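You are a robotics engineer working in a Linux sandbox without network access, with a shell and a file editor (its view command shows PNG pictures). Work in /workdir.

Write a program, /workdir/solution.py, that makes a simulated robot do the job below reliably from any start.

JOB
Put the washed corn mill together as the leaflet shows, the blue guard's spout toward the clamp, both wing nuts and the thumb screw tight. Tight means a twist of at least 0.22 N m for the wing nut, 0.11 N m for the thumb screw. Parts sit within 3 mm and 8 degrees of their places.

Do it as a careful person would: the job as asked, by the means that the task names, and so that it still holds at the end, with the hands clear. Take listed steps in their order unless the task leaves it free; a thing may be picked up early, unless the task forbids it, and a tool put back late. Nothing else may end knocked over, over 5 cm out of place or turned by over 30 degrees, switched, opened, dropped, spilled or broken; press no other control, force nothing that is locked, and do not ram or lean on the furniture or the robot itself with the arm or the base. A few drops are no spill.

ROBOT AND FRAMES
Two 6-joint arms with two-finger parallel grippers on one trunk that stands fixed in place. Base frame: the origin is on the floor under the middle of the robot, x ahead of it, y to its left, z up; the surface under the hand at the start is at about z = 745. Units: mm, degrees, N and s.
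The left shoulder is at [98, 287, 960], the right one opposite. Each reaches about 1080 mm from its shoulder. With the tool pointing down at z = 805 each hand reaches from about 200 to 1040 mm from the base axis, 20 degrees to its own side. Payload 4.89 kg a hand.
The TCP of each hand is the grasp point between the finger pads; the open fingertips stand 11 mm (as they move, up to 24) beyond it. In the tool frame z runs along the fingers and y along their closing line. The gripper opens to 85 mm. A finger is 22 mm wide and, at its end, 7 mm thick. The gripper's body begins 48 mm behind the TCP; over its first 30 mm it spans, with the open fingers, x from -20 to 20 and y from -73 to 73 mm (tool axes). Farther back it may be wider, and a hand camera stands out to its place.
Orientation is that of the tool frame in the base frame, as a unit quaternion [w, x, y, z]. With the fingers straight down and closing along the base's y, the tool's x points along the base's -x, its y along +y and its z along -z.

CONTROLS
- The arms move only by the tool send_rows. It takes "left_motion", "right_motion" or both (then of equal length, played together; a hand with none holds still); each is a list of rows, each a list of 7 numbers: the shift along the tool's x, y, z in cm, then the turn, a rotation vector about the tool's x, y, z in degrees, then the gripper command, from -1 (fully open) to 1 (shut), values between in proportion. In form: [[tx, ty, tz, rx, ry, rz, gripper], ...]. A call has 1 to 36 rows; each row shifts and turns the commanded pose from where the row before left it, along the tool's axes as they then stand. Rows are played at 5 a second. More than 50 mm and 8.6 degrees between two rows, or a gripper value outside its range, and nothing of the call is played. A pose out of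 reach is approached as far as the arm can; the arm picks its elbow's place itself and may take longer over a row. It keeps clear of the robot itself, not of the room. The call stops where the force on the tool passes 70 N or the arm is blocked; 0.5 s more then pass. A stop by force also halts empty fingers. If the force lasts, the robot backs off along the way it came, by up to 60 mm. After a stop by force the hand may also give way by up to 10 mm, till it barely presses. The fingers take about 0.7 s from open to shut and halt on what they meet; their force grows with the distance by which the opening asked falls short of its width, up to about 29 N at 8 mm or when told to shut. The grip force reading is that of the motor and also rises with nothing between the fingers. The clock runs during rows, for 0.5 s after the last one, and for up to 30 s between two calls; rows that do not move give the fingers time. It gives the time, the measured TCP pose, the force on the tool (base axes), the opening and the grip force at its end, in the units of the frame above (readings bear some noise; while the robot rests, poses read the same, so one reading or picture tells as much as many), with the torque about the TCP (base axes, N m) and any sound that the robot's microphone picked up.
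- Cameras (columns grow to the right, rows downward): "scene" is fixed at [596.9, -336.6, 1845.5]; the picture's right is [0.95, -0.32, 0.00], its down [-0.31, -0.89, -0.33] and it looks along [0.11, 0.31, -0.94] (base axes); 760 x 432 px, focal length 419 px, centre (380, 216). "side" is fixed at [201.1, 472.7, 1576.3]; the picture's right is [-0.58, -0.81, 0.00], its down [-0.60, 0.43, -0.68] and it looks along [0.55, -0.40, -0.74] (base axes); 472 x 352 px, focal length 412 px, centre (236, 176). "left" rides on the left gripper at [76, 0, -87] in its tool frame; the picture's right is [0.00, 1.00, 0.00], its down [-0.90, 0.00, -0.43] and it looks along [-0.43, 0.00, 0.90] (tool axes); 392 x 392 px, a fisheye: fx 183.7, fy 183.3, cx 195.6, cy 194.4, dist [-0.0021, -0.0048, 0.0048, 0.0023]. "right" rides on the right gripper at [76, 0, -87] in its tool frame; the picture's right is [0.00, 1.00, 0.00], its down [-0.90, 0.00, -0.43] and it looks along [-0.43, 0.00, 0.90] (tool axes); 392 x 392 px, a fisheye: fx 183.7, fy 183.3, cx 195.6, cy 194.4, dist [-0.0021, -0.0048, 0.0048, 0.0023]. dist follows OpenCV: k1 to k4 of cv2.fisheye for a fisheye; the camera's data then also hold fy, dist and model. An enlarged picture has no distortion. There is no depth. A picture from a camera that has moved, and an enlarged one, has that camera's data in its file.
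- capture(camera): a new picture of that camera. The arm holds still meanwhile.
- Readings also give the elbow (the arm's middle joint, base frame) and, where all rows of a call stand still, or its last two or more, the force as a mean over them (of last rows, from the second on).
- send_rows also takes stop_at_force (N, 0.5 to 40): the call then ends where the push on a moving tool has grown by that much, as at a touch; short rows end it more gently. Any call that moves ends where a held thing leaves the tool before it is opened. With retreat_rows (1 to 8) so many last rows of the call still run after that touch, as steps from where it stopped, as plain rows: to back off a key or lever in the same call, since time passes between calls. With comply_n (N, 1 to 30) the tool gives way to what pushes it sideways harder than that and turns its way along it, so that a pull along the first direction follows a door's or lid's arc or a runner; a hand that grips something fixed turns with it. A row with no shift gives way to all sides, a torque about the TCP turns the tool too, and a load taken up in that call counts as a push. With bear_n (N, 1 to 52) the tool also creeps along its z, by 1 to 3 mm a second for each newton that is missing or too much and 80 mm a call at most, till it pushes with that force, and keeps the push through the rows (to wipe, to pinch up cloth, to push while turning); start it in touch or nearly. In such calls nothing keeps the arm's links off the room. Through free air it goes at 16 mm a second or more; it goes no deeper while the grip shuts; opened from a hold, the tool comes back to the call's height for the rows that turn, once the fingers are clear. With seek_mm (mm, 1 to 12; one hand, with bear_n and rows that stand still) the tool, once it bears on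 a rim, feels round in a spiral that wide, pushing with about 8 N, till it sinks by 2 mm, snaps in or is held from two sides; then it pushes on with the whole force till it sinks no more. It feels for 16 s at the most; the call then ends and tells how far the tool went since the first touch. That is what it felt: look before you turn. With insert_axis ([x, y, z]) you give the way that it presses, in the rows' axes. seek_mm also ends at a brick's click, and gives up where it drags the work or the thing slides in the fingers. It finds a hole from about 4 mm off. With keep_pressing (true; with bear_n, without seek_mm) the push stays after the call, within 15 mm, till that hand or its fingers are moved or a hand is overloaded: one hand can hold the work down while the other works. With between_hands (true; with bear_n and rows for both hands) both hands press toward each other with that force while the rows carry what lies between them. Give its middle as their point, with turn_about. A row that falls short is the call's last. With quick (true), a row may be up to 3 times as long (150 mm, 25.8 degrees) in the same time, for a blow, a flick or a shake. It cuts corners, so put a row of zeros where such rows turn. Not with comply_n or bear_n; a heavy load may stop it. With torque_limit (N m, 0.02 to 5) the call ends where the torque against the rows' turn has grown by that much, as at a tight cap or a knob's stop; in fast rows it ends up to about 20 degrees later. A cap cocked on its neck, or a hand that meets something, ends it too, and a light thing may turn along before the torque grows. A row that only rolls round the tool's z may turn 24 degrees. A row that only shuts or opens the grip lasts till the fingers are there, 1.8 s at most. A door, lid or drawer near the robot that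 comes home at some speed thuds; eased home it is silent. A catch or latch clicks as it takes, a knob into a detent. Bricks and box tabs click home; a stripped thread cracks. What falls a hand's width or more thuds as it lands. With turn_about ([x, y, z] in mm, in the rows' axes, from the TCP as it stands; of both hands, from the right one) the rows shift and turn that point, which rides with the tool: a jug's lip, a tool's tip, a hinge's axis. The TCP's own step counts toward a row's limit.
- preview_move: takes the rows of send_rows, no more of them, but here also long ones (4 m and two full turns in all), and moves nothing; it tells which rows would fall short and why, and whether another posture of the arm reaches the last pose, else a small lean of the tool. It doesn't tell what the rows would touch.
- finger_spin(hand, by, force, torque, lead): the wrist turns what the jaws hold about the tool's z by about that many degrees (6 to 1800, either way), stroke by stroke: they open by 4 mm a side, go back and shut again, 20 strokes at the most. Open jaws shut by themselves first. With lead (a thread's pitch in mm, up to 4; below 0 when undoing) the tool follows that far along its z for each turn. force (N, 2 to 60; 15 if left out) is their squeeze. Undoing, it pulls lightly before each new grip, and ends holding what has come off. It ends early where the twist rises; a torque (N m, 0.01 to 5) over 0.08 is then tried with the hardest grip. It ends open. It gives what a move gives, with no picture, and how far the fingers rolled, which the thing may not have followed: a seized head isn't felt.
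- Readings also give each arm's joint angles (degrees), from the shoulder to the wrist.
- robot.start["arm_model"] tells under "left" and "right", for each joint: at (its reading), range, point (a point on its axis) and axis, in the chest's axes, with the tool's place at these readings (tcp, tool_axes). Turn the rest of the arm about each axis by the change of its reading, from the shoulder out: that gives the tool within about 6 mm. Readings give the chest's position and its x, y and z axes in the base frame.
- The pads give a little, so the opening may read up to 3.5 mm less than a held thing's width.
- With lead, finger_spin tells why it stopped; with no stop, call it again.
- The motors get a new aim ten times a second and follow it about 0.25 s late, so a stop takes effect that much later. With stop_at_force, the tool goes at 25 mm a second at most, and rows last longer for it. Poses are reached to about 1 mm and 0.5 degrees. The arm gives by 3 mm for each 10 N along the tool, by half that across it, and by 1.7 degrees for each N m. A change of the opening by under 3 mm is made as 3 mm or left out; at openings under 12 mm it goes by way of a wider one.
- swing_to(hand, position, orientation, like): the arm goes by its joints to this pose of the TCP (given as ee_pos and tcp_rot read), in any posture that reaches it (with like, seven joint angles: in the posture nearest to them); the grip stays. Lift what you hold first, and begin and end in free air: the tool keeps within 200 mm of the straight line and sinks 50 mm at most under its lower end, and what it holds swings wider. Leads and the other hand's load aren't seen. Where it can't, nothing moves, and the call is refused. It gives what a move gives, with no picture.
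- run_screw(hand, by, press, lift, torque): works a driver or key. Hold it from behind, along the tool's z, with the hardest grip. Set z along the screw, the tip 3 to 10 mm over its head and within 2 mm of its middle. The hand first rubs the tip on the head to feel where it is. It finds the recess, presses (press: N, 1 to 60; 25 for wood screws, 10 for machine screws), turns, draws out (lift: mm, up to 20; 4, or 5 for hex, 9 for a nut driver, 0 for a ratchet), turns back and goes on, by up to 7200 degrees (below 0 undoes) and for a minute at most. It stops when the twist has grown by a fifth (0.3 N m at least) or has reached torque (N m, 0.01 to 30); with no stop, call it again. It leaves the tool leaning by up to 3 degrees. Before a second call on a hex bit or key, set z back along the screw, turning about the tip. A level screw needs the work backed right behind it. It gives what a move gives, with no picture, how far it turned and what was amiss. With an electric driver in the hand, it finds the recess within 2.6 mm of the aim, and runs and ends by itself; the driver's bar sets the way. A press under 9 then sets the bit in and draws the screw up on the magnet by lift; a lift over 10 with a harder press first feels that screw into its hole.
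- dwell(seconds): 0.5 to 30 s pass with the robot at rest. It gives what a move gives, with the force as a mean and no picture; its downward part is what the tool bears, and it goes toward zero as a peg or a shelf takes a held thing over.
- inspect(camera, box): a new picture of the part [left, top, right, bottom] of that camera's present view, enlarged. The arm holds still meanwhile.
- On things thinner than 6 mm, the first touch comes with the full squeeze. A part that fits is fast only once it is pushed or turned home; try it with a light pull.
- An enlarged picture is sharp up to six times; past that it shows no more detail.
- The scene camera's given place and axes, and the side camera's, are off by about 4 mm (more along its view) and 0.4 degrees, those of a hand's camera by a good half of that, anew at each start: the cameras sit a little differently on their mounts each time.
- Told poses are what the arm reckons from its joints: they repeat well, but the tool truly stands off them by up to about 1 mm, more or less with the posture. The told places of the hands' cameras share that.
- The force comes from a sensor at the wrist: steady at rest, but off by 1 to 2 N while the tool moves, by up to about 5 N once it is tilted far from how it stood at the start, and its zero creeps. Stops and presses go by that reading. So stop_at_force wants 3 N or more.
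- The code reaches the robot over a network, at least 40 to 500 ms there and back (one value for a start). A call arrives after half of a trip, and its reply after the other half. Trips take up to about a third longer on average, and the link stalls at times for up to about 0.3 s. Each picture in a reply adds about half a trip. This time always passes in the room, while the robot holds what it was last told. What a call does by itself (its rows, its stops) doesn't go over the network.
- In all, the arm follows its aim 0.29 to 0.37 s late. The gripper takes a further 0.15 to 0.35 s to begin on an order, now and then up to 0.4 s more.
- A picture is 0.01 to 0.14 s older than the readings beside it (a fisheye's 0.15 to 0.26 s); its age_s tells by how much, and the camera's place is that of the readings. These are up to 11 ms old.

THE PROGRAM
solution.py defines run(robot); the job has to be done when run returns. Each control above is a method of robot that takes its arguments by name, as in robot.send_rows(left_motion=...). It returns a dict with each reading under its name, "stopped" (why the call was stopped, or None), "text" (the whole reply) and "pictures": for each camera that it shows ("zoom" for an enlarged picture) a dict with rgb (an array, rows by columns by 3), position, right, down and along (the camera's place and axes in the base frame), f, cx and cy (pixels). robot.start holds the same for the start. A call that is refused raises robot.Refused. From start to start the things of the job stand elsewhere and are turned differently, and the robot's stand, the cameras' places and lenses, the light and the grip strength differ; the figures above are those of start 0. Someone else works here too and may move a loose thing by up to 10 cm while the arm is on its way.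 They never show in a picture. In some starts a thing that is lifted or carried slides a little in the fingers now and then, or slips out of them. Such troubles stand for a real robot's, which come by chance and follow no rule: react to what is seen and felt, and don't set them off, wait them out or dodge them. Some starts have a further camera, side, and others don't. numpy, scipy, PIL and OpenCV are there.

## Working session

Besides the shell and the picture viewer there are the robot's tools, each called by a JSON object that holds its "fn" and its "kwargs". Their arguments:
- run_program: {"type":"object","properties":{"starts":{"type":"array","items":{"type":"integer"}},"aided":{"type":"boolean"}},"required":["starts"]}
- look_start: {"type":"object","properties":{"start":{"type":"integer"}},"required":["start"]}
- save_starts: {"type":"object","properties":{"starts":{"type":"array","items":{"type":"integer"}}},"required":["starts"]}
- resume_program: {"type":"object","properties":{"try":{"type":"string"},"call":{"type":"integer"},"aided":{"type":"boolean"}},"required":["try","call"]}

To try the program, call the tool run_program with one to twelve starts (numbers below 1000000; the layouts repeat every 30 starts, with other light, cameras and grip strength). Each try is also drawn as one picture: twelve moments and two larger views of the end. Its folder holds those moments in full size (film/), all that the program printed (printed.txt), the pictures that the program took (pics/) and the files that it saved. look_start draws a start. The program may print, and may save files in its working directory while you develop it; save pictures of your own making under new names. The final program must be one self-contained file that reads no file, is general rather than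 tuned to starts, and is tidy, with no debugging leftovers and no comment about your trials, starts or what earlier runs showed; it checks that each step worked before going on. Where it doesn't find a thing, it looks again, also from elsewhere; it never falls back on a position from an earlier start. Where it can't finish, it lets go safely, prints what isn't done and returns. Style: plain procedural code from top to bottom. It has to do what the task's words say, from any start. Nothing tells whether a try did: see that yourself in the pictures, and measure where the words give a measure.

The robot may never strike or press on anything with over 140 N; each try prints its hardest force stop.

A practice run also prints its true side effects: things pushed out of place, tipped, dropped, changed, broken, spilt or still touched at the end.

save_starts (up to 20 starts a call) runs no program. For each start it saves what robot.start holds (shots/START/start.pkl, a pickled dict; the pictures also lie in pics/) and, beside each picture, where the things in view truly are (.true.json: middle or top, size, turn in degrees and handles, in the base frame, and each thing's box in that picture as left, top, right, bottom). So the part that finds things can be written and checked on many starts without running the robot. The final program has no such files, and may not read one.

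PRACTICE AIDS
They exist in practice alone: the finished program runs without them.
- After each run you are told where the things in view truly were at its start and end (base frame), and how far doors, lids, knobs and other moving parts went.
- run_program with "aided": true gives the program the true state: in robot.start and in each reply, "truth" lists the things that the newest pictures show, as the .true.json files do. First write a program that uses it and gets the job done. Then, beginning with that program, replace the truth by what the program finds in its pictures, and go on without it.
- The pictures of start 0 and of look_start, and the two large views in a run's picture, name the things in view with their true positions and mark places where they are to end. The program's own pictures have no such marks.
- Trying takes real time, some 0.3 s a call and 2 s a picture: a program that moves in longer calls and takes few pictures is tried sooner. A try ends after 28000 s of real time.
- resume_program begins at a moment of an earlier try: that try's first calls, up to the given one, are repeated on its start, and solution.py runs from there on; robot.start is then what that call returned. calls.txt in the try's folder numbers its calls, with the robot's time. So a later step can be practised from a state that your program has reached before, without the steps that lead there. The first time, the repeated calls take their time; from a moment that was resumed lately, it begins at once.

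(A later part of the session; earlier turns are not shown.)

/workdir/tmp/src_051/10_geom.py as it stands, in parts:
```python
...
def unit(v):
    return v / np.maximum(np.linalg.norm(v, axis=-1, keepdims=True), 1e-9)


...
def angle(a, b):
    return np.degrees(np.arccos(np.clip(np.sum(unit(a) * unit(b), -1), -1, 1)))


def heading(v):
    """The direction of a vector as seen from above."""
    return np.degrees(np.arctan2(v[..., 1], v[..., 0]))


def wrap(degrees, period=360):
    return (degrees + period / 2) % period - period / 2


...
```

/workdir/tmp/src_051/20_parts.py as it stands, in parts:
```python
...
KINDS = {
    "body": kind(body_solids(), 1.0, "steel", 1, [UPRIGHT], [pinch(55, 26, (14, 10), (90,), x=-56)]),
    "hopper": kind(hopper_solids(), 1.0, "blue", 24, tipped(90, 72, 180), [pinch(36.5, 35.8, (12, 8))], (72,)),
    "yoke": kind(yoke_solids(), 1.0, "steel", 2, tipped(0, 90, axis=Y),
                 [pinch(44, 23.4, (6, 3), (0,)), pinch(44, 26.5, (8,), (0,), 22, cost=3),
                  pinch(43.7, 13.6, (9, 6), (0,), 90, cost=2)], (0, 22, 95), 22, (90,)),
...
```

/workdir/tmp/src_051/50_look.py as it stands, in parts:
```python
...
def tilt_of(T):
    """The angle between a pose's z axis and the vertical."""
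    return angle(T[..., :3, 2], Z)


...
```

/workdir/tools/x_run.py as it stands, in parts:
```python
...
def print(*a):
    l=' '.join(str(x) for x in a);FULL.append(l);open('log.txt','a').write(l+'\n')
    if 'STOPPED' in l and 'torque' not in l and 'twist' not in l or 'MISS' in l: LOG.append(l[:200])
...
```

```bash
cd /workdir; cat src/70_steps.py src/80_run.py; cat tools/mc.py; cat tools/off.py; cat tools/relook.py
```

```text
# ---------------------------------------------------------------- fitting a part

# Tries for a part that lands on a rim: mm along the line of sight, across it, and round the part's edge.
PROBES = [(0, 0, 0), (-1.5, 0, 0), (1.5, 0, 0), (0, 0, 1.5), (0, 0, -1.5), (-0.5, 1.4, 0), (-0.5, -1.4, 0), (-3, 0, 0),
          (3, 0, 0), (1, 1.4, 0), (1, -1.4, 0), (0, 0, 4), (0, 0, -4), (-4.5, 0, 0), (4.5, 0, 0), (-2.5, 1.4, 0),
          (-2.5, -1.4, 0), (3, 1.4, 0), (3, -1.4, 0), (0, 2.8, 0), (0, -2.8, 0), (-6, 0, 0), (6, 0, 0)]
PLAIN = 0.42  # the share of its edges that shows a part among those of the mill


def pivoted(thing, grip):
    """Whether a held thing has turned much in the fingers since it had this grip."""
    return angle(thing["grip"][:3, :3].T, grip[:3, :3].T)[2 * (thing["fold"] == 24):].max() > 8


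def bring(thing, step):
    """Brings a part to just before its seat; gives the plan, or None."""
    def onward(part, hands):
        fits = dict(thing, fold=24) if thing["name"] in THREADS else thing
        way = (step["lead"] - step["drop"] + 12) * seat_of(step)[:3, 2]
        return plan_move(part, alike(fits, seat_of(step) @ shift(z=step["drop"])), 0, way, hands)

    for _ in range(3):
        plan = fetch(thing, onward)
        grip, plan["variant"] = thing["grip"], inv(seat_of(step) @ shift(z=step["drop"])) @ plan["goal"]
        if not travel(plan["hand"], seat_of(step) @ shift(z=step["lead"] + 12) @ plan["variant"] @ inv(grip)):
            return None
        if in_hand(thing) and not pivoted(thing, grip):
            return plan
    return None


def insert(thing, step, plan, seat):
    """Slides a held part onto its seat, feeling for the way in; tells whether it got there."""
    hand, grip, clear = plan["hand"], thing["grip"], shift(z=step["lead"] + 3)
    along = unit(carry(inv(seat), (tool_of(hand) @ STATE["lens"][hand])[:3, 3]) * [1, 1, 0])
    keyed, enough = thing["fold"] < 24 and thing["name"] not in THREADS, max(step["drop"] + 3, step["guided"])
    for k, (ahead, aside, around) in enumerate(p for p in PROBES if keyed or not p[2]):
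        if k % 4 == 1 and (not in_hand(thing) or pivoted(thing, grip)):
            return False
        place = seat @ pose(ahead * along + aside * np.cross(Z, along))
        hold = turn(Z, np.degrees(around / thing["model"]["radius"])) @ plan["variant"] @ inv(thing["grip"])
        if not glide(hand, place @ clear @ hold):
            return False
        trim(hand)
        glide(hand, place @ shift(z=step["drop"] or -1.5) @ hold, 1.6, stop_at_force=step["push"])
        height = carry(inv(seat) @ thing["pose"] @ inv(plan["variant"]), (0, 0, 0))[2]
        trace("probe", hand, k, height)
        if not thing["hand"] or height < enough:
            return bool(thing["hand"])
        enough = max(enough, height - 0.7 * step["lead"])  # that far below the rim, it is in
        glide(hand, pose((step["lead"] + 3 - height) * seat[:3, 2]) @ STATE["aim"][hand], 10)
    return False


def misfit(thing, seat, hand):
    """Looks how a part has come to lie; gives how far that is off its seat, as a multiple of what is allowed."""
    body, middle = named("body"), thing["model"]["middle"]
    thing.update(pose=body["pose"] @ seat, seat=None)
    part = patch(thing, (0, 0, 112), 28) if thing["name"] == "auger" else dict(thing, pieces=[thing])
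    views = look_at(hand, part, 2, tool_of(hand), spare=55)
    if len(views) < 2:
        return np.inf
    T = refine(body["model"], body["pose"], covered(views, body), CLOSING_IN, FLAT)
    length, share = agreement(body["model"], T, covered(views, body))
    trace("mill", body, T, length, share)
    rise = T[2, 3] - body["pose"][2, 3]  # the error in height that these pictures have for the part as well
    if length > 150 and share > PLAIN and abs(rise) < 3:
        place_mill(T)
        seat = shift(z=np.clip(rise, -1.5, 1.5)) @ seat
    seat, hidden = body["pose"] @ seat, covered(views, part)
    starts = [seat @ shift(z=z) @ turn(Z, a) for z in range(0, 43, 3) for a in range(-36, 49, 12)]
    starts.sort(key=lambda T: -agreement(part["model"], T, hidden, 1.0)[0])
    fits = [track(dict(part, pose=T), views) for T in (seat, twirl(part, seat, views), *starts[:2])]
    needed = SEEN if thing["name"] == "ring burr" else PLAIN  # its fine teeth hardly show
    if max(share for _, share in fits) < needed:
        fits += [track(dict(part, pose=seat @ shift(z=z) @ about(middle, turn(axis, 20))), views, off=8)
                 for z in (6, 20) for axis in (X, Y, -X, -Y)]
    T, share = max(fits, key=lambda result: result[1])
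    trace("check", part, views, T, share, inv(seat) @ T)
    if share < needed:
        return np.inf
    thing["pose"], off = T, inv(seat) @ T
    turned = heading(off[:3, 0]) if thing["fold"] == 1 else 0
    return max(abs(off[2, 3]) / 2.8, np.linalg.norm(off[:2, 3]) / 3.5, tilt_of(off) / 7.5, abs(turned) / 5)


def seated(thing, seat, hand):
    """Tells whether a part is on its seat, a pose in the body's frame."""
    body, off = named("body"), misfit(thing, seat, hand)
    if off > 1:
        locate_mill()  # it may be the mill that has moved
        off = misfit(thing, seat, hand)
    if off == np.inf:
        search(thing)
    elif off <= 1:
        thing["seat"] = seat @ turn(Z, heading((inv(body["pose"] @ seat) @ thing["pose"])[:3, 0]))
        place_mill(body["pose"])
    return off <= 1


def press_hopper(hand):
    """Pushes the hopper's rim with the sides of the fingers till its shoulder meets the socket."""
    body = named("body")["pose"]
    poses = body @ shift(150, 0, 50) @ turn(Z, [0, 180]) @ DOWN @ shift(z=-finger_tip(70))
    before = poses[np.argmax(slack(hand, poses))]
    set_fingers(hand, 70)
    if travel(hand, shift(z=60) @ before):
        if glide(hand, before, 5, stop_at_force=6):
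            glide(hand, pose(-12.5 * body[:3, 0]) @ before, 0.8, stop_at_force=13)
            glide(hand, before, 2)
        glide(hand, shift(z=60) @ STATE["aim"][hand])


def fit(thing, step):
    """Puts a part on its seat, and makes sure that it is there."""
    blind = False
    for _ in range(6):
        plan = bring(thing, step)
        mate = patch(named(step["mate"]), step["focus"], step["radius"])
        aimed_well = plan is not None and (sight(plan["hand"], mate, step["radius"] > 25) or blind)
        if aimed_well and thing["hand"] and insert(thing, step, plan, mate["pose"] @ step["seat"]):
            let_go(plan["hand"], plan["wide_there"])
            if thing["name"] == "hopper":
                press_hopper(plan["hand"])
        elif thing["hand"]:
            set_down(thing)
            locate_mill()
            blind = plan is not None and not aimed_well
            continue
        elif np.linalg.norm((middle_of(thing) - seat_of(step)[:3, 3])[:2]) > 70:
            continue
        seat = inv(named("body")["pose"]) @ seat_of(step) @ (UPRIGHT if plan is None else plan["variant"])
        hand = nearer_hand(middle_of(thing)) if plan is None else plan["hand"]
        if seated(thing, seat, hand):
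            return
        if thing["name"] == "hopper" and caught(thing):
            press_hopper(hand)
            if seated(thing, seat, hand):
                return
    raise RuntimeError(f"the {thing['name']} would not go on")
# ---------------------------------------------------------------- the job


def begin(robot):
    """Sets up what is known before anything has been seen: only that a bench stands ahead."""
    start = robot.start
    STATE.clear()
    STATE.update(robot=robot, now=start, pads={}, parked=set(), grip=dict.fromkeys(HANDS, -1.0),
                 mount=dict.fromkeys([*HANDS, "scene"], np.eye(4)), fisheye=start["pictures"])
    STATE["mat colour"] = {}
    STATE["aim"] = {hand: tool_of(hand) for hand in HANDS}
    STATE["lens"] = {hand: inv(tool_of(hand)) @ make_view(start["pictures"][hand], hand)["told"] for hand in HANDS}
    STATE["things"] = [{**kind, "name": name, "pose": None, "hand": None, "seat": None, "not at": [], "tried": []}
                       for name, kind in KINDS.items() for _ in range(2 if name in PAIRS else 1)]
    ahead = shift(850, 0, TABLE_TOP + MAT_THICK)
    furnish(ahead, ahead @ shift(250), TALLEST)


def do_step(step):
    """Does one step of the leaflet."""
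    stand_mill(6 if step is STEPS[0] else 0)
    thing = next(t for t in STATE["things"] if t["name"] == step["part"] and t["seat"] is None)
    if thing["name"] in THREADS:
        fasten(thing, step)
    else:
        fit(thing, step)


def stand_clear():
    """Sets down whatever is still held, and takes both hands off the bench."""
    for hand in HANDS:
        if held_by(hand):
            set_down(held_by(hand))
    for hand in HANDS:
        if held_by(hand) is None:
            park(hand)


def run(robot):
    """Does the job, or as much of it as can be done."""
    begin(robot)
    steps = list(STEPS)
    try:
        survey()
        while steps:
            do_step(steps[0])
            print("Fitted:", steps.pop(0)["part"])
    except Exception as trouble:  # whatever it is, the hands have to let go safely
        print(f"Stopped: {trouble}. Not done:", ", ".join(step["part"] for step in steps))
    stand_clear()
# planning Monte Carlo with perfect perception: mc.py seed0 seed1 [near]
import sys,time,io
exec(open('/workdir/tools/off.py').read())
real_print=print;LOGS=[]
class Bot:
    Refused=ZeroDivisionError;width=0
    def send_rows(s,**k):
        r=dict(STATE['now'],stopped=None,text='')
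        for h in HANDS:
            if h+'_motion' in k:
                T=tool_of(h)
                for row in k[h+'_motion']:
                    assert np.linalg.norm(row[:3])<=5 and (np.linalg.norm(row[3:6])<=8.6 or (np.linalg.norm(row[:5])<1e-3 and abs(row[5])<=24)),row
                    T=T@pose(np.array(row[:3])*10)@spin(np.radians(row[3:6]));r['time']+=.2
                x,y,z,w=Rotation.from_matrix(T[:3,:3]).as_quat();r[h+'_tcp_rot']=[w,x,y,z];r[h+'_ee_pos']=list(T[:3,3]);r[h+'_opening']=42.6*(1-row[6]) if row[6]<1 else s.width
        r['time']+=.7;return r
def trace(tag,*a):
    if tag=='plan':
        th,p=a;LOGS.append(('MILL' if th['name']=='body' else 'plan')+' %s'%(p and '%s pick %.0f(%.0f) place %.0f w %.0f cost %.1f'%(p['hand'],180-tilt_of(th['pose']@p['hold']),(th['pose']@p['hold'])[2,0]*10,180-tilt_of(p['goal']@p['hold']),p['width'],p['cost'])))
    if tag=='nudge':
        LOGS.append('NUDGE %s'%(a[1] if a[1] is None else a[1].round()))
        if a[1] is None: raise RuntimeError('no plan')
def picture(*a): return {}
def recognise(t,v): return t['pose'],.7
def grounded(t,T,v): return T
def centre(*a): return True
def in_hand(t): return True
def search(t): LOGS.append('SEARCH');return True
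def run_down(*a): return True
def seated(thing,seat,hand):
    body=named('body');thing.update(pose=body['pose']@seat,seat=None)
    part=patch(thing,(0,0,112),28) if thing['name']=='auger' else dict(thing,pieces=[thing])
    if len(look_at(hand,part,2,tool_of(hand),spare=55))<2: LOGS.append('FEWVIEWS');return False
    thing['seat']=seat;return True
_pick,_route=pick,route
def pick(t,p,l): STATE['robot'].width=p['width'];return _pick(t,p,l)
def route(h,g):
    w=_route(h,g)
    if w is None: LOGS.append('NOROUTE')
    return w
LIES={'auger':[(.25,UPRIGHT),(.75,turn(Y,90)@turn(Z,42))],'sleeve':[(.6,UPRIGHT),(.4,turn(X,90))],'thumb screw':[(1,turn(X,104))],'yoke':[(.85,UPRIGHT),(.15,turn(Y,95))],
 'wing nut':[(.7,UPRIGHT),(.25,turn(X,122)),(.05,turn(X,180))],'cup':[(.8,UPRIGHT),(.2,turn(X,180))],'hopper':[(1,turn(X,72))]}
def scatter(thing,rng,near=False):
    L=LIES.get(thing['name'],[(1,UPRIGHT)]);R=L[rng.choice(len(L),p=[p for p,_ in L])][1];m=thing['model'];tree=KDTree(obstacles([thing]))
    while True:
        T=turn(Z,rng.uniform(0,360))@R@pose(-m['middle']);T=shift(z=-carry(T,m['hull'])[:,2].min())@T
        p=carry(STATE['bench'],(rng.uniform(-190,200),rng.uniform(-440,450),0))
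        if near: p=carry(named('body')['pose'],(rng.uniform(-140,100),rng.uniform(-110,110),0))
        if p[0]>1058: continue
        T=pose((p[0],p[1],0))@T;P=carry(T,m['rough']);f=floor_under(P[P[:,2]<9])
        if np.ptp(f)>0 : continue
        T=shift(z=f[0])@T
        d=tree.query(carry(T,m['rough']))[0].min()
        if d>(3 if near else 15) and (thing['name']!='body' or f[0]>750): thing['pose']=T;return
CPS=sorted(glob.glob('/workdir/runs/03[5-9]*/cp_survey.pkl')+glob.glob('/workdir/runs/0[4-9]*/cp_survey.pkl'))
def setup(seed,near):
    rng=np.random.default_rng(seed);load_cp(CPS[seed%len(CPS)] if seed<1000 else 'runs/037_start7/cp_survey.pkl');STATE['robot']=Bot()
    STATE['fisheye']=None
    for t in STATE['things']:
        if t['name'] not in('body','hopper','washer'): t['pose']=None
    for t in STATE['things']:
        if t['pose'] is None: scatter(t,rng)
    return rng
def main(seeds,near,only=None):
  for seed in seeds:
    rng=setup(seed,near);t00=time.time()
    try: stand_mill(6)
    except RuntimeError as e: real_print(seed,'BODY',e,LOGS);LOGS.clear();continue
    for k,step in enumerate(STEPS):
        thing=next(t for t in STATE['things'] if t['name']==step['part'] and t['seat'] is None);LOGS.clear();t0=time.time()
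        if near: scatter(thing,rng,True)
        loc=carry(inv(STATE['bench']),middle_of(thing)).round();tilt=tilt_of(thing['pose']);err=''
        pickle.dump((k,{a:b for a,b in STATE.items() if a not in('robot','things','furniture')},[{a:b for a,b in t.items() if a not in KINDS['body']} for t in STATE['things']]),open('/workdir/tmp/mc/%d_%d_%d.pkl'%(near,seed,k),'wb'))
        try:
            if only is None or k in only: do_step(step)
        except RuntimeError as e: err='FAIL '+str(e)
        if thing['seat'] is None:
            thing.update(hand=None,pose=seat_of(step));thing['seat']=inv(named('body')['pose'])@thing['pose']
            for h in HANDS: put_tool(h,pose((480,560*HANDS[h],1020))@DOWN,OPEN);STATE['grip'][h]=-1.
        if err or any(l[0].isupper() for l in LOGS) or len(LOGS)>3 or time.time()-t0>40 or (only and k in only): real_print(seed,k,step['part'],loc,'%.0f'%tilt,err,'|',' ; '.join(LOGS[:9]).replace('plan ',''),'%.0fs'%(time.time()-t0),flush=True)
    real_print('seed',seed,'done %.0fs'%(time.time()-t00),flush=True)
def again(near,seed,k):
    setup(seed,near);k,S,T=pickle.load(open('/workdir/tmp/mc/%d_%d_%d.pkl'%(near,seed,k),'rb'));STATE.update(S);STATE['things']=[dict(KINDS[t['name']],**t) for t in T]
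    return next(t for t in STATE['things'] if t['name']==STEPS[k]['part'] and t['seat'] is None),STEPS[k]
if __name__=='__main__' and len(sys.argv)>3: main(range(int(sys.argv[1]),int(sys.argv[2])),int(sys.argv[3]),[int(a) for a in sys.argv[4:]] or None)
# offline: load src + harness with a checkpoint
import glob,pickle,sys
exec('\n\n'.join(open(f).read() for f in sorted(glob.glob('/workdir/src/*.py'))+['/workdir/tools/x_aid.py']))
def put_tool(h,T,opening=None):
    q=Rotation.from_matrix(T[:3,:3]).as_quat();STATE['now'][h+'_ee_pos']=T[:3,3].tolist();STATE['now'][h+'_tcp_rot']=[q[3],*q[:3]];STATE['aim'][h]=T
    if opening is not None: STATE['now'][h+'_opening']=opening
def load_cp(f):
    S=pickle.load(open(f,'rb'));STATE.clear();STATE.update(S,now={'time':0})
    STATE['things']=[dict(KINDS[t['name']],**t) for t in S['things']]
    STATE['furniture']=[dict(model=m,pose=p,hand=None) for m,p in zip((LEAFLET,TRAY,FIXTURES),S['furn'])]
    for h in HANDS: put_tool(h,STATE['aim'][h],(1-STATE['grip'][h])/2*OPEN)
# offline: gather the views of each "locate" event of a run
import re,json,glob,sys
exec(open('/workdir/tools/off.py').read())
def events(run,name):
    calls=[l.split() for l in open(run+'/calls.txt') if re.match(r'\d+ ',l)]
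    nums=sorted(int(f.split('/')[-1].split('_')[0]) for f in glob.glob(run+'/pics/*_zoom.png'))
    ins=list(zip(nums,[float(c[1]) for c in calls if c[3]=='inspect']))
    cp='survey'
    for l in open(run+'/log.txt'):
        m=re.match(r'CHECKPOINT (\S+)',l)
        if m: cp=m.group(1)
        m=re.match(r'\s*([\d.]+) locate\s+'+name+r' \[(.*?)\] yaw (\S+) tilt (\S+).*share (\S+) (\d)',l)
        if m and m.group(6)=='2':
            t=float(m.group(1));k=[n for n,tt in ins if tt<t+0.9][-2:]
            load_cp(run+'/cp_%s.pkl'%cp);V=[]
            for n in k:
                j=json.load(open(run+'/pics/%03d_zoom.json'%n));j['rgb']=cv2.imread(run+'/pics/%03d_zoom.png'%n)[...,::-1].copy()
                V.append(j)
            p=np.array(m.group(2).split(),float)
            yield t,p,float(m.group(3)),float(m.group(4)),float(m.group(5)),V,cp
def as_views(V,p,model,T):
    best=None
    for h in HANDS:
        vs=[dict(make_view(j,h),load=None,carried=np.zeros((0,3))) for j in V]
        s=agreement(model,refine(model,T,vs,CLOSING_IN[2:]),vs)[1]
        if best is None or s>best[0]: best=(s,vs)
    return best[1]
```

```bash
cd /workdir; ls runs/056_start124 | head -50; ls runs/056_start124/pics | wc -l; tail -60 runs/056_start124/log.txt | cut -c1-220; cat tools/x_run.py; cat tools/x_aid.py
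```

```text
calls.txt
cp_00.pkl
cp_01.pkl
cp_02.pkl
cp_03.pkl
cp_survey.pkl
film
film.png
log.txt
overview.pkl
pics
printed.txt
scanned.pkl
snap001.jpg
snap002.jpg
snap003.jpg
snap004.jpg
snap005.jpg
snap006.jpg
snap007.jpg
snap008.jpg
snap009.jpg
snap010.jpg
snap011.jpg
snap012.jpg
snap013.jpg
snap014.jpg
snap015.jpg
snap016.jpg
snap017.jpg
snap018.jpg
snap019.jpg
snap020.jpg
snap021.jpg
snap022.jpg
snap023.jpg
snap024.jpg
snap025.jpg
snap026.jpg
snap027.jpg
snap028.jpg
snap029.jpg
snap030.jpg
snap031.jpg
snap032.jpg
snap033.jpg
snap034.jpg
snap035.jpg
snap036.jpg
snap037.jpg
328
 207.0 plan    body right pick [872.6  -83.11 818.85] yaw -167.8 tilt 179.9 place [773.85 -77.43 818.77] yaw -60.0 tilt 180.0 wide 48 48 cost 6.3
 213.6 centre  body  moved [ 0.55 -0.23  0.13] [0. 0. 0.] share 0.58 1 snap 1
   218.7 shut off [-0.82 -0.23  0.38] want 26.0 [874.0, -83.4, 818.6] F [3.2, 1.0, 0.7] M [-0.2, -0.05, 0.02] open 26.1 | 
 218.7 held    [-0.19  0.49  0.  ] [ 0.   0.  -0.1] shown [ 0.77 -0.89 -2.33] [-0.62 -0.95  0.1 ] 0.53
 238.1 locate  body [747.1  -29.32 753.26] yaw 119.3 tilt 0.0 moved [ 0.3  -0.42 -0.47] [-0.3 -0.2 -0.4] share 0.62 2 snap 3
 246.2 locate  auger [ 804.3  -237.55  768.76] yaw 88.5 tilt 90.1 moved [-0.48 -0.62  3.73] [-94.6   8.7  -5.9] share 0.55 2 snap 5
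 246.2 plan    auger right pick [ 904.24 -242.39  783.79] yaw 178.2 tilt 173.5 place [ 880.71 -258.46  783.92] yaw 120.0 tilt 173.4 wide 36 36 cost 22.2
 258.2 centre  auger  moved [ 0.34 -0.02  0.04] [0. 0. 0.] share 0.46 1 snap 7
   263.3 shut off [-0.33 -0.12  0.42] want 13.5 [904.9, -242.5, 783.4] F [-0.1, 1.1, 0.9] M [-0.07, -0.02, -0.04] open 12.0 | 
 263.3 held    [ 0.38  0.28 -0.  ] [18.81 -0.02  0.66] shown [ 0.09  0.1  -1.25] [-2.2   0.11 -0.28] 0.53
 265.1 plan    auger right pick [ 905.  -242.6  813.7] yaw 178.1 tilt 173.5 place [ 882.66 -258.18  783.55] yaw 120.6 tilt 179.9 wide 85 36 cost 22.6
 280.6 plan    auger None
 289.4 locate  auger [ 843.34 -163.83  768.13] yaw -152.2 tilt 90.1 moved [ 8.44  5.65 -0.48] [-20.4  37.   -2.3] share 0.47 2 snap 9
 305.5 locate  auger [ 843.22 -163.83  768.68] yaw -152.3 tilt 90.1 moved [1.64 0.39 0.55] [-71.5 139.9   1.1] share 0.47 2 snap 11
 305.5 plan    auger right pick [ 886.47 -263.1   784.51] yaw 141.9 tilt 129.2 place [729.66 -25.39 872.  ] yaw 167.3 tilt 135.0 wide 36 26 cost 7.6
 315.2 centre  auger  moved [-0.02 -0.16 -0.05] [0. 0. 0.] share 0.54 1 snap 13
   320.6 shut off [-0.93 -1.12  0.75] want 13.5 [886.1, -263.6, 782.9] F [2.2, 1.7, 5.5] M [-0.59, 0.21, 0.27] open 12.0 | 
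 320.6 held    [ 0.79  0.46 -0.  ] [10.52 -0.04 11.36] shown [ 0.38  0.03 -1.3 ] [-0.39 -0.21 -0.55] 0.60
 328.5 centre  body  moved [ 0.55 -0.59  0.14] [ 0.   0.  -0.4] share 0.60 1 snap 15
   343.9 probe 0 height 9.5 [732.3, -35.6, 875.3] F [1.3, 1.8, 3.3] M [0.04, 0.55, 0.06] open 12.0 | 
 352.7 mill    [ 0.21 -0.22  0.57] [0. 0. 0.] 1417 0.55
 352.7 check   auger  off [ 1.12 -0.23  0.51] yaw 0.9 tilt 0.0 share 0.59 2 snap 16
 352.7 FITTED 0 auger
CHECKPOINT 01 call 175 t 356.6
 368.4 option  tilt 0 length 1298 share 0.60
 368.4 option  tilt 180 length 739 share 0.56
 368.4 locate  ring burr [789.43 319.22 753.35] yaw 33.4 tilt 0.0 moved [-0.61 -0.3  -0.61] [0. 0. 0.] share 0.60 2 snap 18
 368.4 plan    ring burr left pick [789.43 319.22 776.07] yaw -176.6 tilt 180.0 place [747.29 -29.55 861.75] yaw 149.3 tilt 180.0 wide 69 69 cost 1.1
 373.8 centre  ring burr  moved [0.43 0.19 0.09] [0. 0. 0.] share 0.66 1 snap 20
   379.6 shut off [-0.11 -0.51  0.96] want 47.0 [790.0, 318.9, 775.2] F [0.0, -0.6, 1.7] M [0.11, 0.0, 0.01] open 47.1 | 
 379.6 held    [0.1  0.27 0.  ] [ 0.9  -0.05  0.  ] shown [ 0.77  0.12 -1.39] [-1.1  -0.06 -0.1 ] 0.63
 385.8 centre  body  moved [ 0.01 -1.19  0.11] [ 0.   0.  -0.1] share 0.63 1 snap 22
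   397.9 probe 0 height -0.6 [747.9, -31.4, 860.3] F [-3.0, -3.1, 2.2] M [0.06, -0.04, 0.03] open 47.1 | 
 405.8 mill    [ 0.23 -1.51 -0.54] [0. 0. 0.] 1327 0.56
 405.8 check   ring burr  off [0.58 0.28 0.02] yaw -0.0 tilt 0.0 share 0.62 2 snap 23
 405.8 FITTED 1 ring burr
CHECKPOINT 02 call 203 t 411.4
 418.0 locate  hub burr [835.36 208.82 753.63] yaw 90.4 tilt 0.0 moved [-0.6  -0.58  0.05] [ 0.   0.  -1.4] share 0.80 2 snap 25
 418.0 plan    hub burr left pick [835.37 208.82 788.37] yaw 150.4 tilt 180.0 place [747.51 -31.06 882.27] yaw 165.2 tilt 180.0 wide 48 48 cost 1.2
 422.2 centre  hub burr  moved [ 0.05  0.09 -0.  ] [0. 0. 0.] share 0.85 1 snap 27
   428.0 shut off [ 0.38  0.23 -0.23] want 26.0 [835.2, 209.3, 788.6] F [-0.2, 0.0, 1.5] M [0.06, -0.08, 0.01] open 26.1 | 
 428.0 held    [ 0.26  0.27 -0.  ] [ 0.22 -0.01  1.1 ] shown [ 0.31  0.03 -0.78] [-0.25 -0.43 -0.6 ] 0.80
 435.6 centre  auger  moved [ 0.07 -0.85 -0.02] [0.  0.  5.4] share 0.63 1 snap 29
   445.3 probe 0 height -0.1 [747.6, -31.9, 882.4] F [-0.9, 0.4, 3.4] M [-0.05, -0.02, 0.02] open 26.1 | 
 454.6 mill    [-0.16  0.47 -0.65] [0. 0. 0.] 1393 0.57
 454.6 check   hub burr  off [-1.01 -0.28  0.73] yaw 5.7 tilt 0.0 share 0.72 2 snap 30
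 454.6 FITTED 2 hub burr
CHECKPOINT 03 call 231 t 459.9
 467.4 option  tilt 0 length 1081 share 0.75
 467.4 option  tilt 180 length 1062 share 0.71
 467.4 locate  guard [886.03  88.65 753.99] yaw 2.9 tilt 0.0 moved [-1.   -0.48  0.55] [0.  0.  0.1] share 0.75 2 snap 32
 467.4 plan    guard left pick [886.03  88.64 776.36] yaw 32.9 tilt 180.0 place [747.38 -30.57 861.4 ] yaw 149.3 tilt 180.0 wide 83 83 cost 1.9
 474.8 centre  guard  moved [ 0.2   0.21 -0.07] [0. 0. 0.] share 0.83 1 snap 34
   480.5 shut off [-0.22  0.28 -1.  ] want 60.7 [886.2, 88.5, 777.3] F [0.5, 0.7, 3.2] M [-0.12, 0.03, 0.01] open 61.5 | 
 480.5 held    [-1.   -0.08 -0.  ] [-0.22 -0.03  0.4 ] shown [ 0.62 -0.08 -1.03] [0.28 0.3  0.3 ] 0.83
   call 245 STOPPED stopped in row 5 (left hand): the held thing left the tool; the commanded pose is now the measured one
 492.7 option  tilt 0 length 69 share 0.05
 492.7 option  tilt 176 length 76 share 0.05
 492.7 locate  guard [877.38  82.66 767.49] yaw -73.9 tilt 175.6 moved [12.38  8.84 -7.51] [-147.9   97.8    4.8] share 0.05 2 snap 36
STOPPED RuntimeError('the guard could not be found')
def carry_on(first):
    try:
        for k in range(first,len(STEPS)):
            if k>first or 'SAVED' not in globals(): checkpoint('%02d'%k)
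            do_step(STEPS[k]);print('%6.1f FITTED'%STATE['now']['time'],k,STEPS[k]['part'])
    except (RuntimeError,STATE['robot'].Refused) as e: print('STOPPED',repr(e))
    stand_clear()
def summary():
    for l in LOG: real_print(l)
T0=time.time();real_print=print;LOG=[];FULL=[]
def print(*a):
    l=' '.join(str(x) for x in a);FULL.append(l);open('log.txt','a').write(l+'\n')
    if 'STOPPED' in l and 'torque' not in l and 'twist' not in l or 'MISS' in l: LOG.append(l[:200])
def run(robot):
    import traceback
    try:
        if 'SAVED' in globals():
            restore(robot);first=sum(t['seat'] is not None for t in STATE['things'])
        else:
            begin(Counted(robot));survey();against_truth();checkpoint('survey');first=0
        carry_on(first)
    except Exception:
        print('STOPPED');LOG.append(traceback.format_exc());print(LOG[-1])
    summary();real_print('fitted',sum(t['seat'] is not None for t in STATE['things']),'picks',[len(t['tried']) for t in STATE['things']],'t',STATE['now']['time'],'calls',STATE['robot'].n,'cpu %.0f wall %.0f in calls'%(time.process_time(),time.time()-T0),{k:round(v) for k,v in SPENT.items()})
# ---- practice harness
import pickle, time
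np.set_printoptions(precision=2, suppress=True, linewidth=200)
NAMES={'mill body':'body','auger':'auger','ring burr':'ring burr','hub burr':'hub burr','meal guard':'guard','thrust ring':'thrust ring','mill spring':'spring','thrust cup':'cup','spacer sleeve':'sleeve','mill yoke':'yoke','fibre washer':'washer','wing nut':'wing nut','mill hopper':'hopper'}
def show(T): return '%s yaw %.1f tilt %.1f'%(T[:3,3],heading(T[:3,0]),tilt_of(T))
def rd(h,tag=''):
    r=STATE['now'];print('   %.1f'%r['time'],tag,r[h+'_ee_pos'],'F',r[h+'_ft_force'],'M',r[h+'_wrist_torque'],'open',r[h+'_opening'],'|',(r['stopped'] or '')[:90])
def txt():
    t=' / '.join(l for l in STATE['now']['text'].split('\n') if not l.startswith(('left_','right_','chest','time','left joints allow','right joints allow')))
    if t: print('      TEXT',t)
def diff(t,T,R=np.eye(3)): return '%s %s'%((carry(T,t['model']['middle'])-middle_of(t))@R,np.degrees(rotvec(T@inv(t['pose']))).round(1)@R)
def trace(tag,*a):
    t='%6.1f %-7s'%(STATE['now']['time'],tag)
    if tag in('locate','centre','check'):
        th,V,T,s=a[:4];print(t,th['name'],show(T) if tag=='locate' else '','off '+show(a[4]) if tag=='check' else 'moved '+diff(th,T),'share %.2f'%s,len(V),'snap',STATE.get('n',0)+1);snap(tag+' '+th['name'],V,[dict(th,pose=T,pieces=pieces_of(th),load=th)])
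    elif tag=='mill':
        th,T,l,s=a;print(t,diff(th,T),'%.0f %.2f'%(l,s))
    elif tag=='probe': rd(a[0],'probe %d height %.1f'%a[1:])
    elif tag=='stroke': print(t,a[1],'z %.1f'%tool_of(a[0])[2,3],'open',opening_of(a[0]),np.array(a[2][1:]))
    elif tag=='held':
        th,V,T,S,sh=a;R=tool_of(th['hand'])[:3,:3];print(t,diff(th,T,R),'shown',diff(dict(th,pose=T),S,R),'%.2f'%sh);snap(tag,V,[dict(th,pose=T,pieces=[th])],True)
    elif tag=='slid':
        th,V,B,T,sh,sl=a;R=tool_of(th['hand'])[:3,:3]
        if sl or sh<SEEN or STATE.get('loud'): print(t,diff(dict(th,pose=B),T,R),'%.2f'%sh,sl);snap(tag,V,[dict(th,pose=T,pieces=[th])],True)
    elif tag=='plan':
        th,p=a;print(t,th['name'],p and '%s pick %s place %s wide %.0f %.0f cost %.1f'%(p['hand'],show(th['pose']@p['hold']),show(p['goal']@p['hold']),p['wide'],p['wide_there'],p['cost']))
    elif tag=='option':
        if len(a[0]['mistakes'])==1: print(t,'tilt %.0f length %.0f share %.2f'%(tilt_of(a[1]),a[2],a[3]))
    elif tag=='furniture': pass
    elif tag=='merit':
        th,T,sc,sh,al=a
        if STATE.get('loud'): print(t,th['name'],show(pose(carry(T,th['model']['middle']),T[:3,:3])),'score %.2f share %.2f aloft %.1f'%(sc,sh,al))
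    elif tag in('overview','scanned'):
        pickle.dump(dict(views=[{k:v for k,v in w.items() if k not in('tone','masks','distances')} for w in a[0]],mount=STATE['mount'],bench=STATE['bench'],leaflet=STATE['furniture'][0]['pose'],body=STATE['things'][0]['pose'],truth=STATE['robot'].start.get('truth')),open(tag+'.pkl','wb'))
        print(t,'bench',show(STATE['bench']),'leaflet',show(inv(STATE['bench'])@STATE['furniture'][0]['pose']))
    elif tag=='shut': rd(a[0],'shut off %s want %.1f'%(a[1],a[2]))
    else: print(t,*a)
def begin_aided(robot):
    s=robot.start
    STATE.update(robot=Counted(robot),now=s,mount={h:np.eye(4) for h in HANDS},pads={},parked=set(),things=[],grip={h:-1.0 for h in HANDS},fisheye={h:s['pictures'][h] for h in HANDS})
    STATE['aim']={h:tool_of(h) for h in HANDS}
    STATE['lens']={h:inv(tool_of(h))@make_view(s['pictures'][h],h)['told'] for h in HANDS}
    for t in s['truth']:
        if t['name'] in NAMES:
            k=KINDS[NAMES[t['name']]];R=turn(Z,t['yaw'])
            if t['name']=='mill hopper':R=turn(X,91)
            if t['name']=='auger' and t['tilt']>45:R=turn(Z,t['yaw']-90)@turn(Y,90)
            STATE['things'].append(dict(k,**{'not at':[]},name=NAMES[t['name']],hand=None,pose=pose(t['centre'])@R@pose(-k['model']['middle'])))
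    w=max([t for t in STATE['things'] if t['name']=='washer'],key=lambda t:t['pose'][1,3])
    B=STATE['bench']=pose([w['pose'][0,3]+110,w['pose'][1,3]-270,754])
    STATE['furniture']=[dict(model=m,pose=p,hand=None) for m,p in ((LEAFLET,B@shift(185,-25,-9)),(FIXTURES,B),(TRAY,B))]
def get(name,k=0): return [t for t in STATE['things'] if t['name']==name][k]
def snap(tag,views,things,held=False):
    ims=[]
    for v in views:
        im=v['rgb'].copy()
        for t in things:
            w=v if held else covered([v],t)[0];k=seen_edges(t['model'],t['pose'],w)
            if len(k):
                P,_,_,m=edge_offsets(t['model'],t['pose'],w,k,.3)
                for p,mm in zip(project(w,P)[::2],m[::2]): cv2.circle(im,(int(round(p[0]*16)),int(round(p[1]*16))),9,(0,255,0) if mm>.4 else (0,255,255),-1,cv2.LINE_AA,4)
        cv2.putText(im,'%.0f '%STATE['now']['time']+tag,(3,385),0,.45,(255,255,0),1);ims.append(im)
    for im in ims:
        STATE['n']=STATE.get('n',0)+1;cv2.imwrite('snap%03d.jpg'%STATE['n'],im[...,::-1])
SPENT={}
class Counted:
    def __init__(s,robot,n=0): s.robot=robot;s.n=n;s.start=robot.start;s.Refused=robot.Refused;s.last=None
    def __getattr__(s,k):
        f=getattr(s.robot,k)
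        def call(**a):
            s.n+=1;s.last=k;t0=time.time();r=f(**a);SPENT[k]=SPENT.get(k,0)+time.time()-t0
            if r.get('stopped') and 'stop_at_force' not in a: print('   call',s.n,'STOPPED',r['stopped'][:200])
            if k=='send_rows' and 'out of reach' in r['text']: print('   call',s.n,'STOPPED SHORT',[l for l in r['text'].split('\n') if 'out of reach' in l])
            return r
        return call
def checkpoint(name):
    R=STATE['robot']
    if R.last=='inspect': rest('left',1)
    S={k:v for k,v in STATE.items() if k not in('robot','now','furniture','things','last','pads')}
    S['things']=[{a:b for a,b in t.items() if a not in KINDS['body']} for t in STATE['things']];S['furn']=[t['pose'] for t in STATE['furniture']];S['calls']=R.n
    S['fisheye']={h:dict(v,rgb=np.zeros(v['rgb'].shape[:2]+(0,))) for h,v in S['fisheye'].items() if h in HANDS}
    pickle.dump(S,open('cp_%s.pkl'%name,'wb'));print('CHECKPOINT',name,'call',R.n,'t',STATE['now']['time'])
def restore(robot):
    import base64
    S=pickle.loads(base64.b64decode(SAVED));STATE.update(S,robot=Counted(robot,S['calls']),now=robot.start,n=0)
    STATE['things']=[dict(KINDS[t['name']],**t) for t in S['things']]
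    STATE['furniture']=[dict(model=m,pose=p,hand=None) for m,p in zip((LEAFLET,TRAY,FIXTURES),S['furn'])]
def against_truth():
    out=[]
    for t in STATE['things']:
        e=-1 if t['pose'] is None else min([np.linalg.norm(middle_of(t)-u['centre']) for u in STATE['robot'].start.get('truth',[]) if NAMES.get(u['name'])==t['name']]+[99])
        out.append('%s %s'%(t['name'][:5],'MISS' if e<0 else '%.0f/%.0f'%(e,tilt_of(t['pose']))))
    print(' | '.join(out))
```

```bash
cd /workdir; cat > tmp/stable.py <<'EOF'
exec(open('/workdir/tools/off.py').read())
from scipy.spatial import ConvexHull
# stable resting attitudes: local minima of the centre's height over the directions
def com(name,m):
    P=m['skin'];return P.mean(0)
rng=np.random.default_rng(0)
for name,k in KINDS.items():
    m=k['model'];H=m['skin'][ConvexHull(m['skin']).vertices];c=com(name,m)
    D=unit(rng.normal(size=(400,3)));res=[]
    for d in D:
        h=((c-H)@d).max();s=0.1
        while s>0.002:
            C=unit(d+s*rng.normal(size=(24,3)));hh=((c-H)@C.T).max(0);j=hh.argmin()
            if hh[j]<h-1e-4: d,h=C[j],hh[j]
            else: s*=.6
        res.append((d,h))
    # up vector in part frame = d
    groups={}
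    for d,h in res:
        tilt=angle(d,Z);az=heading(d) if k['fold']<24 and 5<tilt<175 else 0
        key=(int(round(tilt/6)*6),int(round(wrap(az,360/k['fold'])/12)*12))
        groups.setdefault(key,[]).append((tilt,az,h))
    print(name,'com',c.round(1),'lies',[(round(tilt_of(l)),round(heading(l[2,:3]))) for l in k['lies']])
    print('    ',' | '.join('t%.0f az%.0f h%.1f %d%%'%(np.median([a[0] for a in v]),np.median([wrap(a[1],360/k['fold']) for a in v]),np.median([a[2] for a in v]),len(v)/4) for key,v in sorted(groups.items(),key=lambda kv:-len(kv[1])) if len(v)>=4))
EOF
./py tmp/stable.py; sed -n 235,300p runs/056_start124/calls.txt | cut -c1-140; cat runs/056_start124/printed.txt | tail -5 | cut -c1-300
```

```text
body com [-32.5   0.   54.6] lies [(0, 0)]
     t50 az-97 h56.5 30% | t50 az97 h56.5 28% | t151 az-0 h64.2 15% | t0 az0 h54.6 11% | t128 az-180 h83.1 5% | t128 az180 h83.1 3% | t74 az70 h65.1 2% | t75 az-69 h65.1 1% | t75 az69 h65.0 1%
hopper com [ 0.  -0.  61.8] lies [(90, 90), (72, 90), (180, 90)]
     t72 az0 h30.8 79% | t180 az0 h33.9 20%
yoke com [-0.  -0.  19.7] lies [(0, 0), (90, 180)]
     t90 az0 h11.8 72% | t0 az0 h19.7 14% | t180 az0 h30.8 9%
auger com [-0.1  0.4 58.3] lies [(0, 0), (90, 180), (90, 60), (90, -60)]
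     t90 az0 h14.7 100%
guard com [-9.4 -0.  10.5] lies [(0, 0)]
     t180 az0 h11.1 37% | t0 az0 h10.6 33% | t90 az68 h26.8 14% | t90 az-68 h26.8 13%
hub burr com [-0.  -0.   6.7] lies [(0, 0), (137, 90), (180, 90)]
     t180 az0 h12.3 60% | t0 az0 h5.9 39%
ring burr com [-0. -0.  5.] lies [(0, 0)]
     t180 az0 h3.9 50% | t0 az0 h5.0 38% | t90 az4 h27.0 4% | t90 az-25 h27.0 2% | t90 az26 h27.0 2% | t90 az11 h27.0 1%
thumb screw com [-0.  0. 28.] lies [(0, 0), (106, 90), (76, 90)]
     t104 az90 h6.7 50% | t104 az-90 h6.7 44% | t70 az0 h12.9 5%
wing nut com [0.  0.  8.3] lies [(0, 0), (90, 90), (120, 90), (180, 90)]
     t0 az0 h8.3 22% | t122 az90 h8.2 13% | t90 az-71 h8.5 13% | t90 az79 h8.5 13% | t90 az-79 h8.5 13% | t122 az-90 h8.2 11% | t90 az71 h8.5 10% | t180 az0 h12.4 2%
cup com [-0. -0.  6.] lies [(0, 0), (90, 90), (180, 90)]
     t90 az0 h12.4 38% | t176 az0 h6.9 31% | t0 az0 h6.0 30%
sleeve com [-0.  -0.  14.9] lies [(0, 0), (90, 90)]
     t90 az0 h8.9 85% | t0 az0 h14.6 7% | t180 az0 h14.8 6%
thrust ring com [-0. -0.  3.] lies [(0, 0), (90, 90)]
     t180 az0 h2.9 39% | t0 az0 h3.0 39% | t90 az0 h13.7 20%
spring com [ 0.  -0.   6.8] lies [(0, 0), (90, 90)]
     t90 az0 h10.9 37% | t0 az0 h6.0 33% | t180 az0 h6.0 29%
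washer com [-0.  -0.   1.9] lies [(0, 0), (0, 0)]
     t0 az0 h1.5 48% | t180 az0 h1.6 46% | t90 az0 h11.0 5%
235 467.6 s inspect
236 473.3 s send_rows
237 474.8 s send_rows
238 475.0 s inspect
239 476.3 s send_rows
240 478.2 s send_rows
241 480.5 s send_rows
242 480.7 s inspect
243 482.3 s send_rows
244 482.5 s inspect
245 484.9 s send_rows
246 486.4 s send_rows
247 488.6 s send_rows
248 490.4 s send_rows
249 490.6 s inspect
250 492.7 s send_rows
251 492.9 s inspect
252 501.5 s send_rows
253 501.7 s inspect
254 504.0 s send_rows
255 504.2 s inspect
256 507.9 s send_rows
257 508.1 s inspect
258 510.4 s send_rows
259 510.7 s inspect
260 515.1 s send_rows
261 515.4 s inspect
262 517.6 s send_rows
263 517.8 s inspect
264 525.3 s send_rows
265 530.0 s send_rows
266 530.2 s inspect
267 532.4 s send_rows
268 532.6 s inspect
269 537.8 s send_rows
270 542.4 s send_rows
271 542.6 s inspect
272 544.7 s send_rows
273 544.9 s inspect
274 550.2 s send_rows
275 554.4 s send_rows
276 554.6 s inspect
277 556.8 s send_rows
278 557.0 s inspect
279 562.2 s send_rows
280 565.7 s send_rows
281 565.9 s inspect
282 568.1 s send_rows
283 568.3 s inspect
284 570.2 s send_rows
285 570.4 s inspect
286 572.7 s send_rows
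287 572.9 s inspect
288 576.0 s send_rows
289 580.5 s send_rows
290 580.7 s inspect
291 583.0 s send_rows
292 583.2 s inspect
293 588.6 s send_rows
294 593.2 s send_rows
295 593.4 s inspect
296 595.5 s send_rows
297 595.8 s inspect
298 601.0 s send_rows
299 605.5 s send_rows
300 605.6 s inspect
   call 245 STOPPED stopped in row 5 (left hand): the held thing left the tool; the commanded pose is now the measured one
STOPPED RuntimeError('the guard could not be found')
fitted 3 picks [1, 0, 0, 2, 1, 1, 1, 0, 0, 0, 0, 0, 0, 0, 0, 0, 0] t 773.9 calls 395 cpu 214 wall 873 in calls {'send_rows': 308, 'inspect': 107, 'capture': 1}
```

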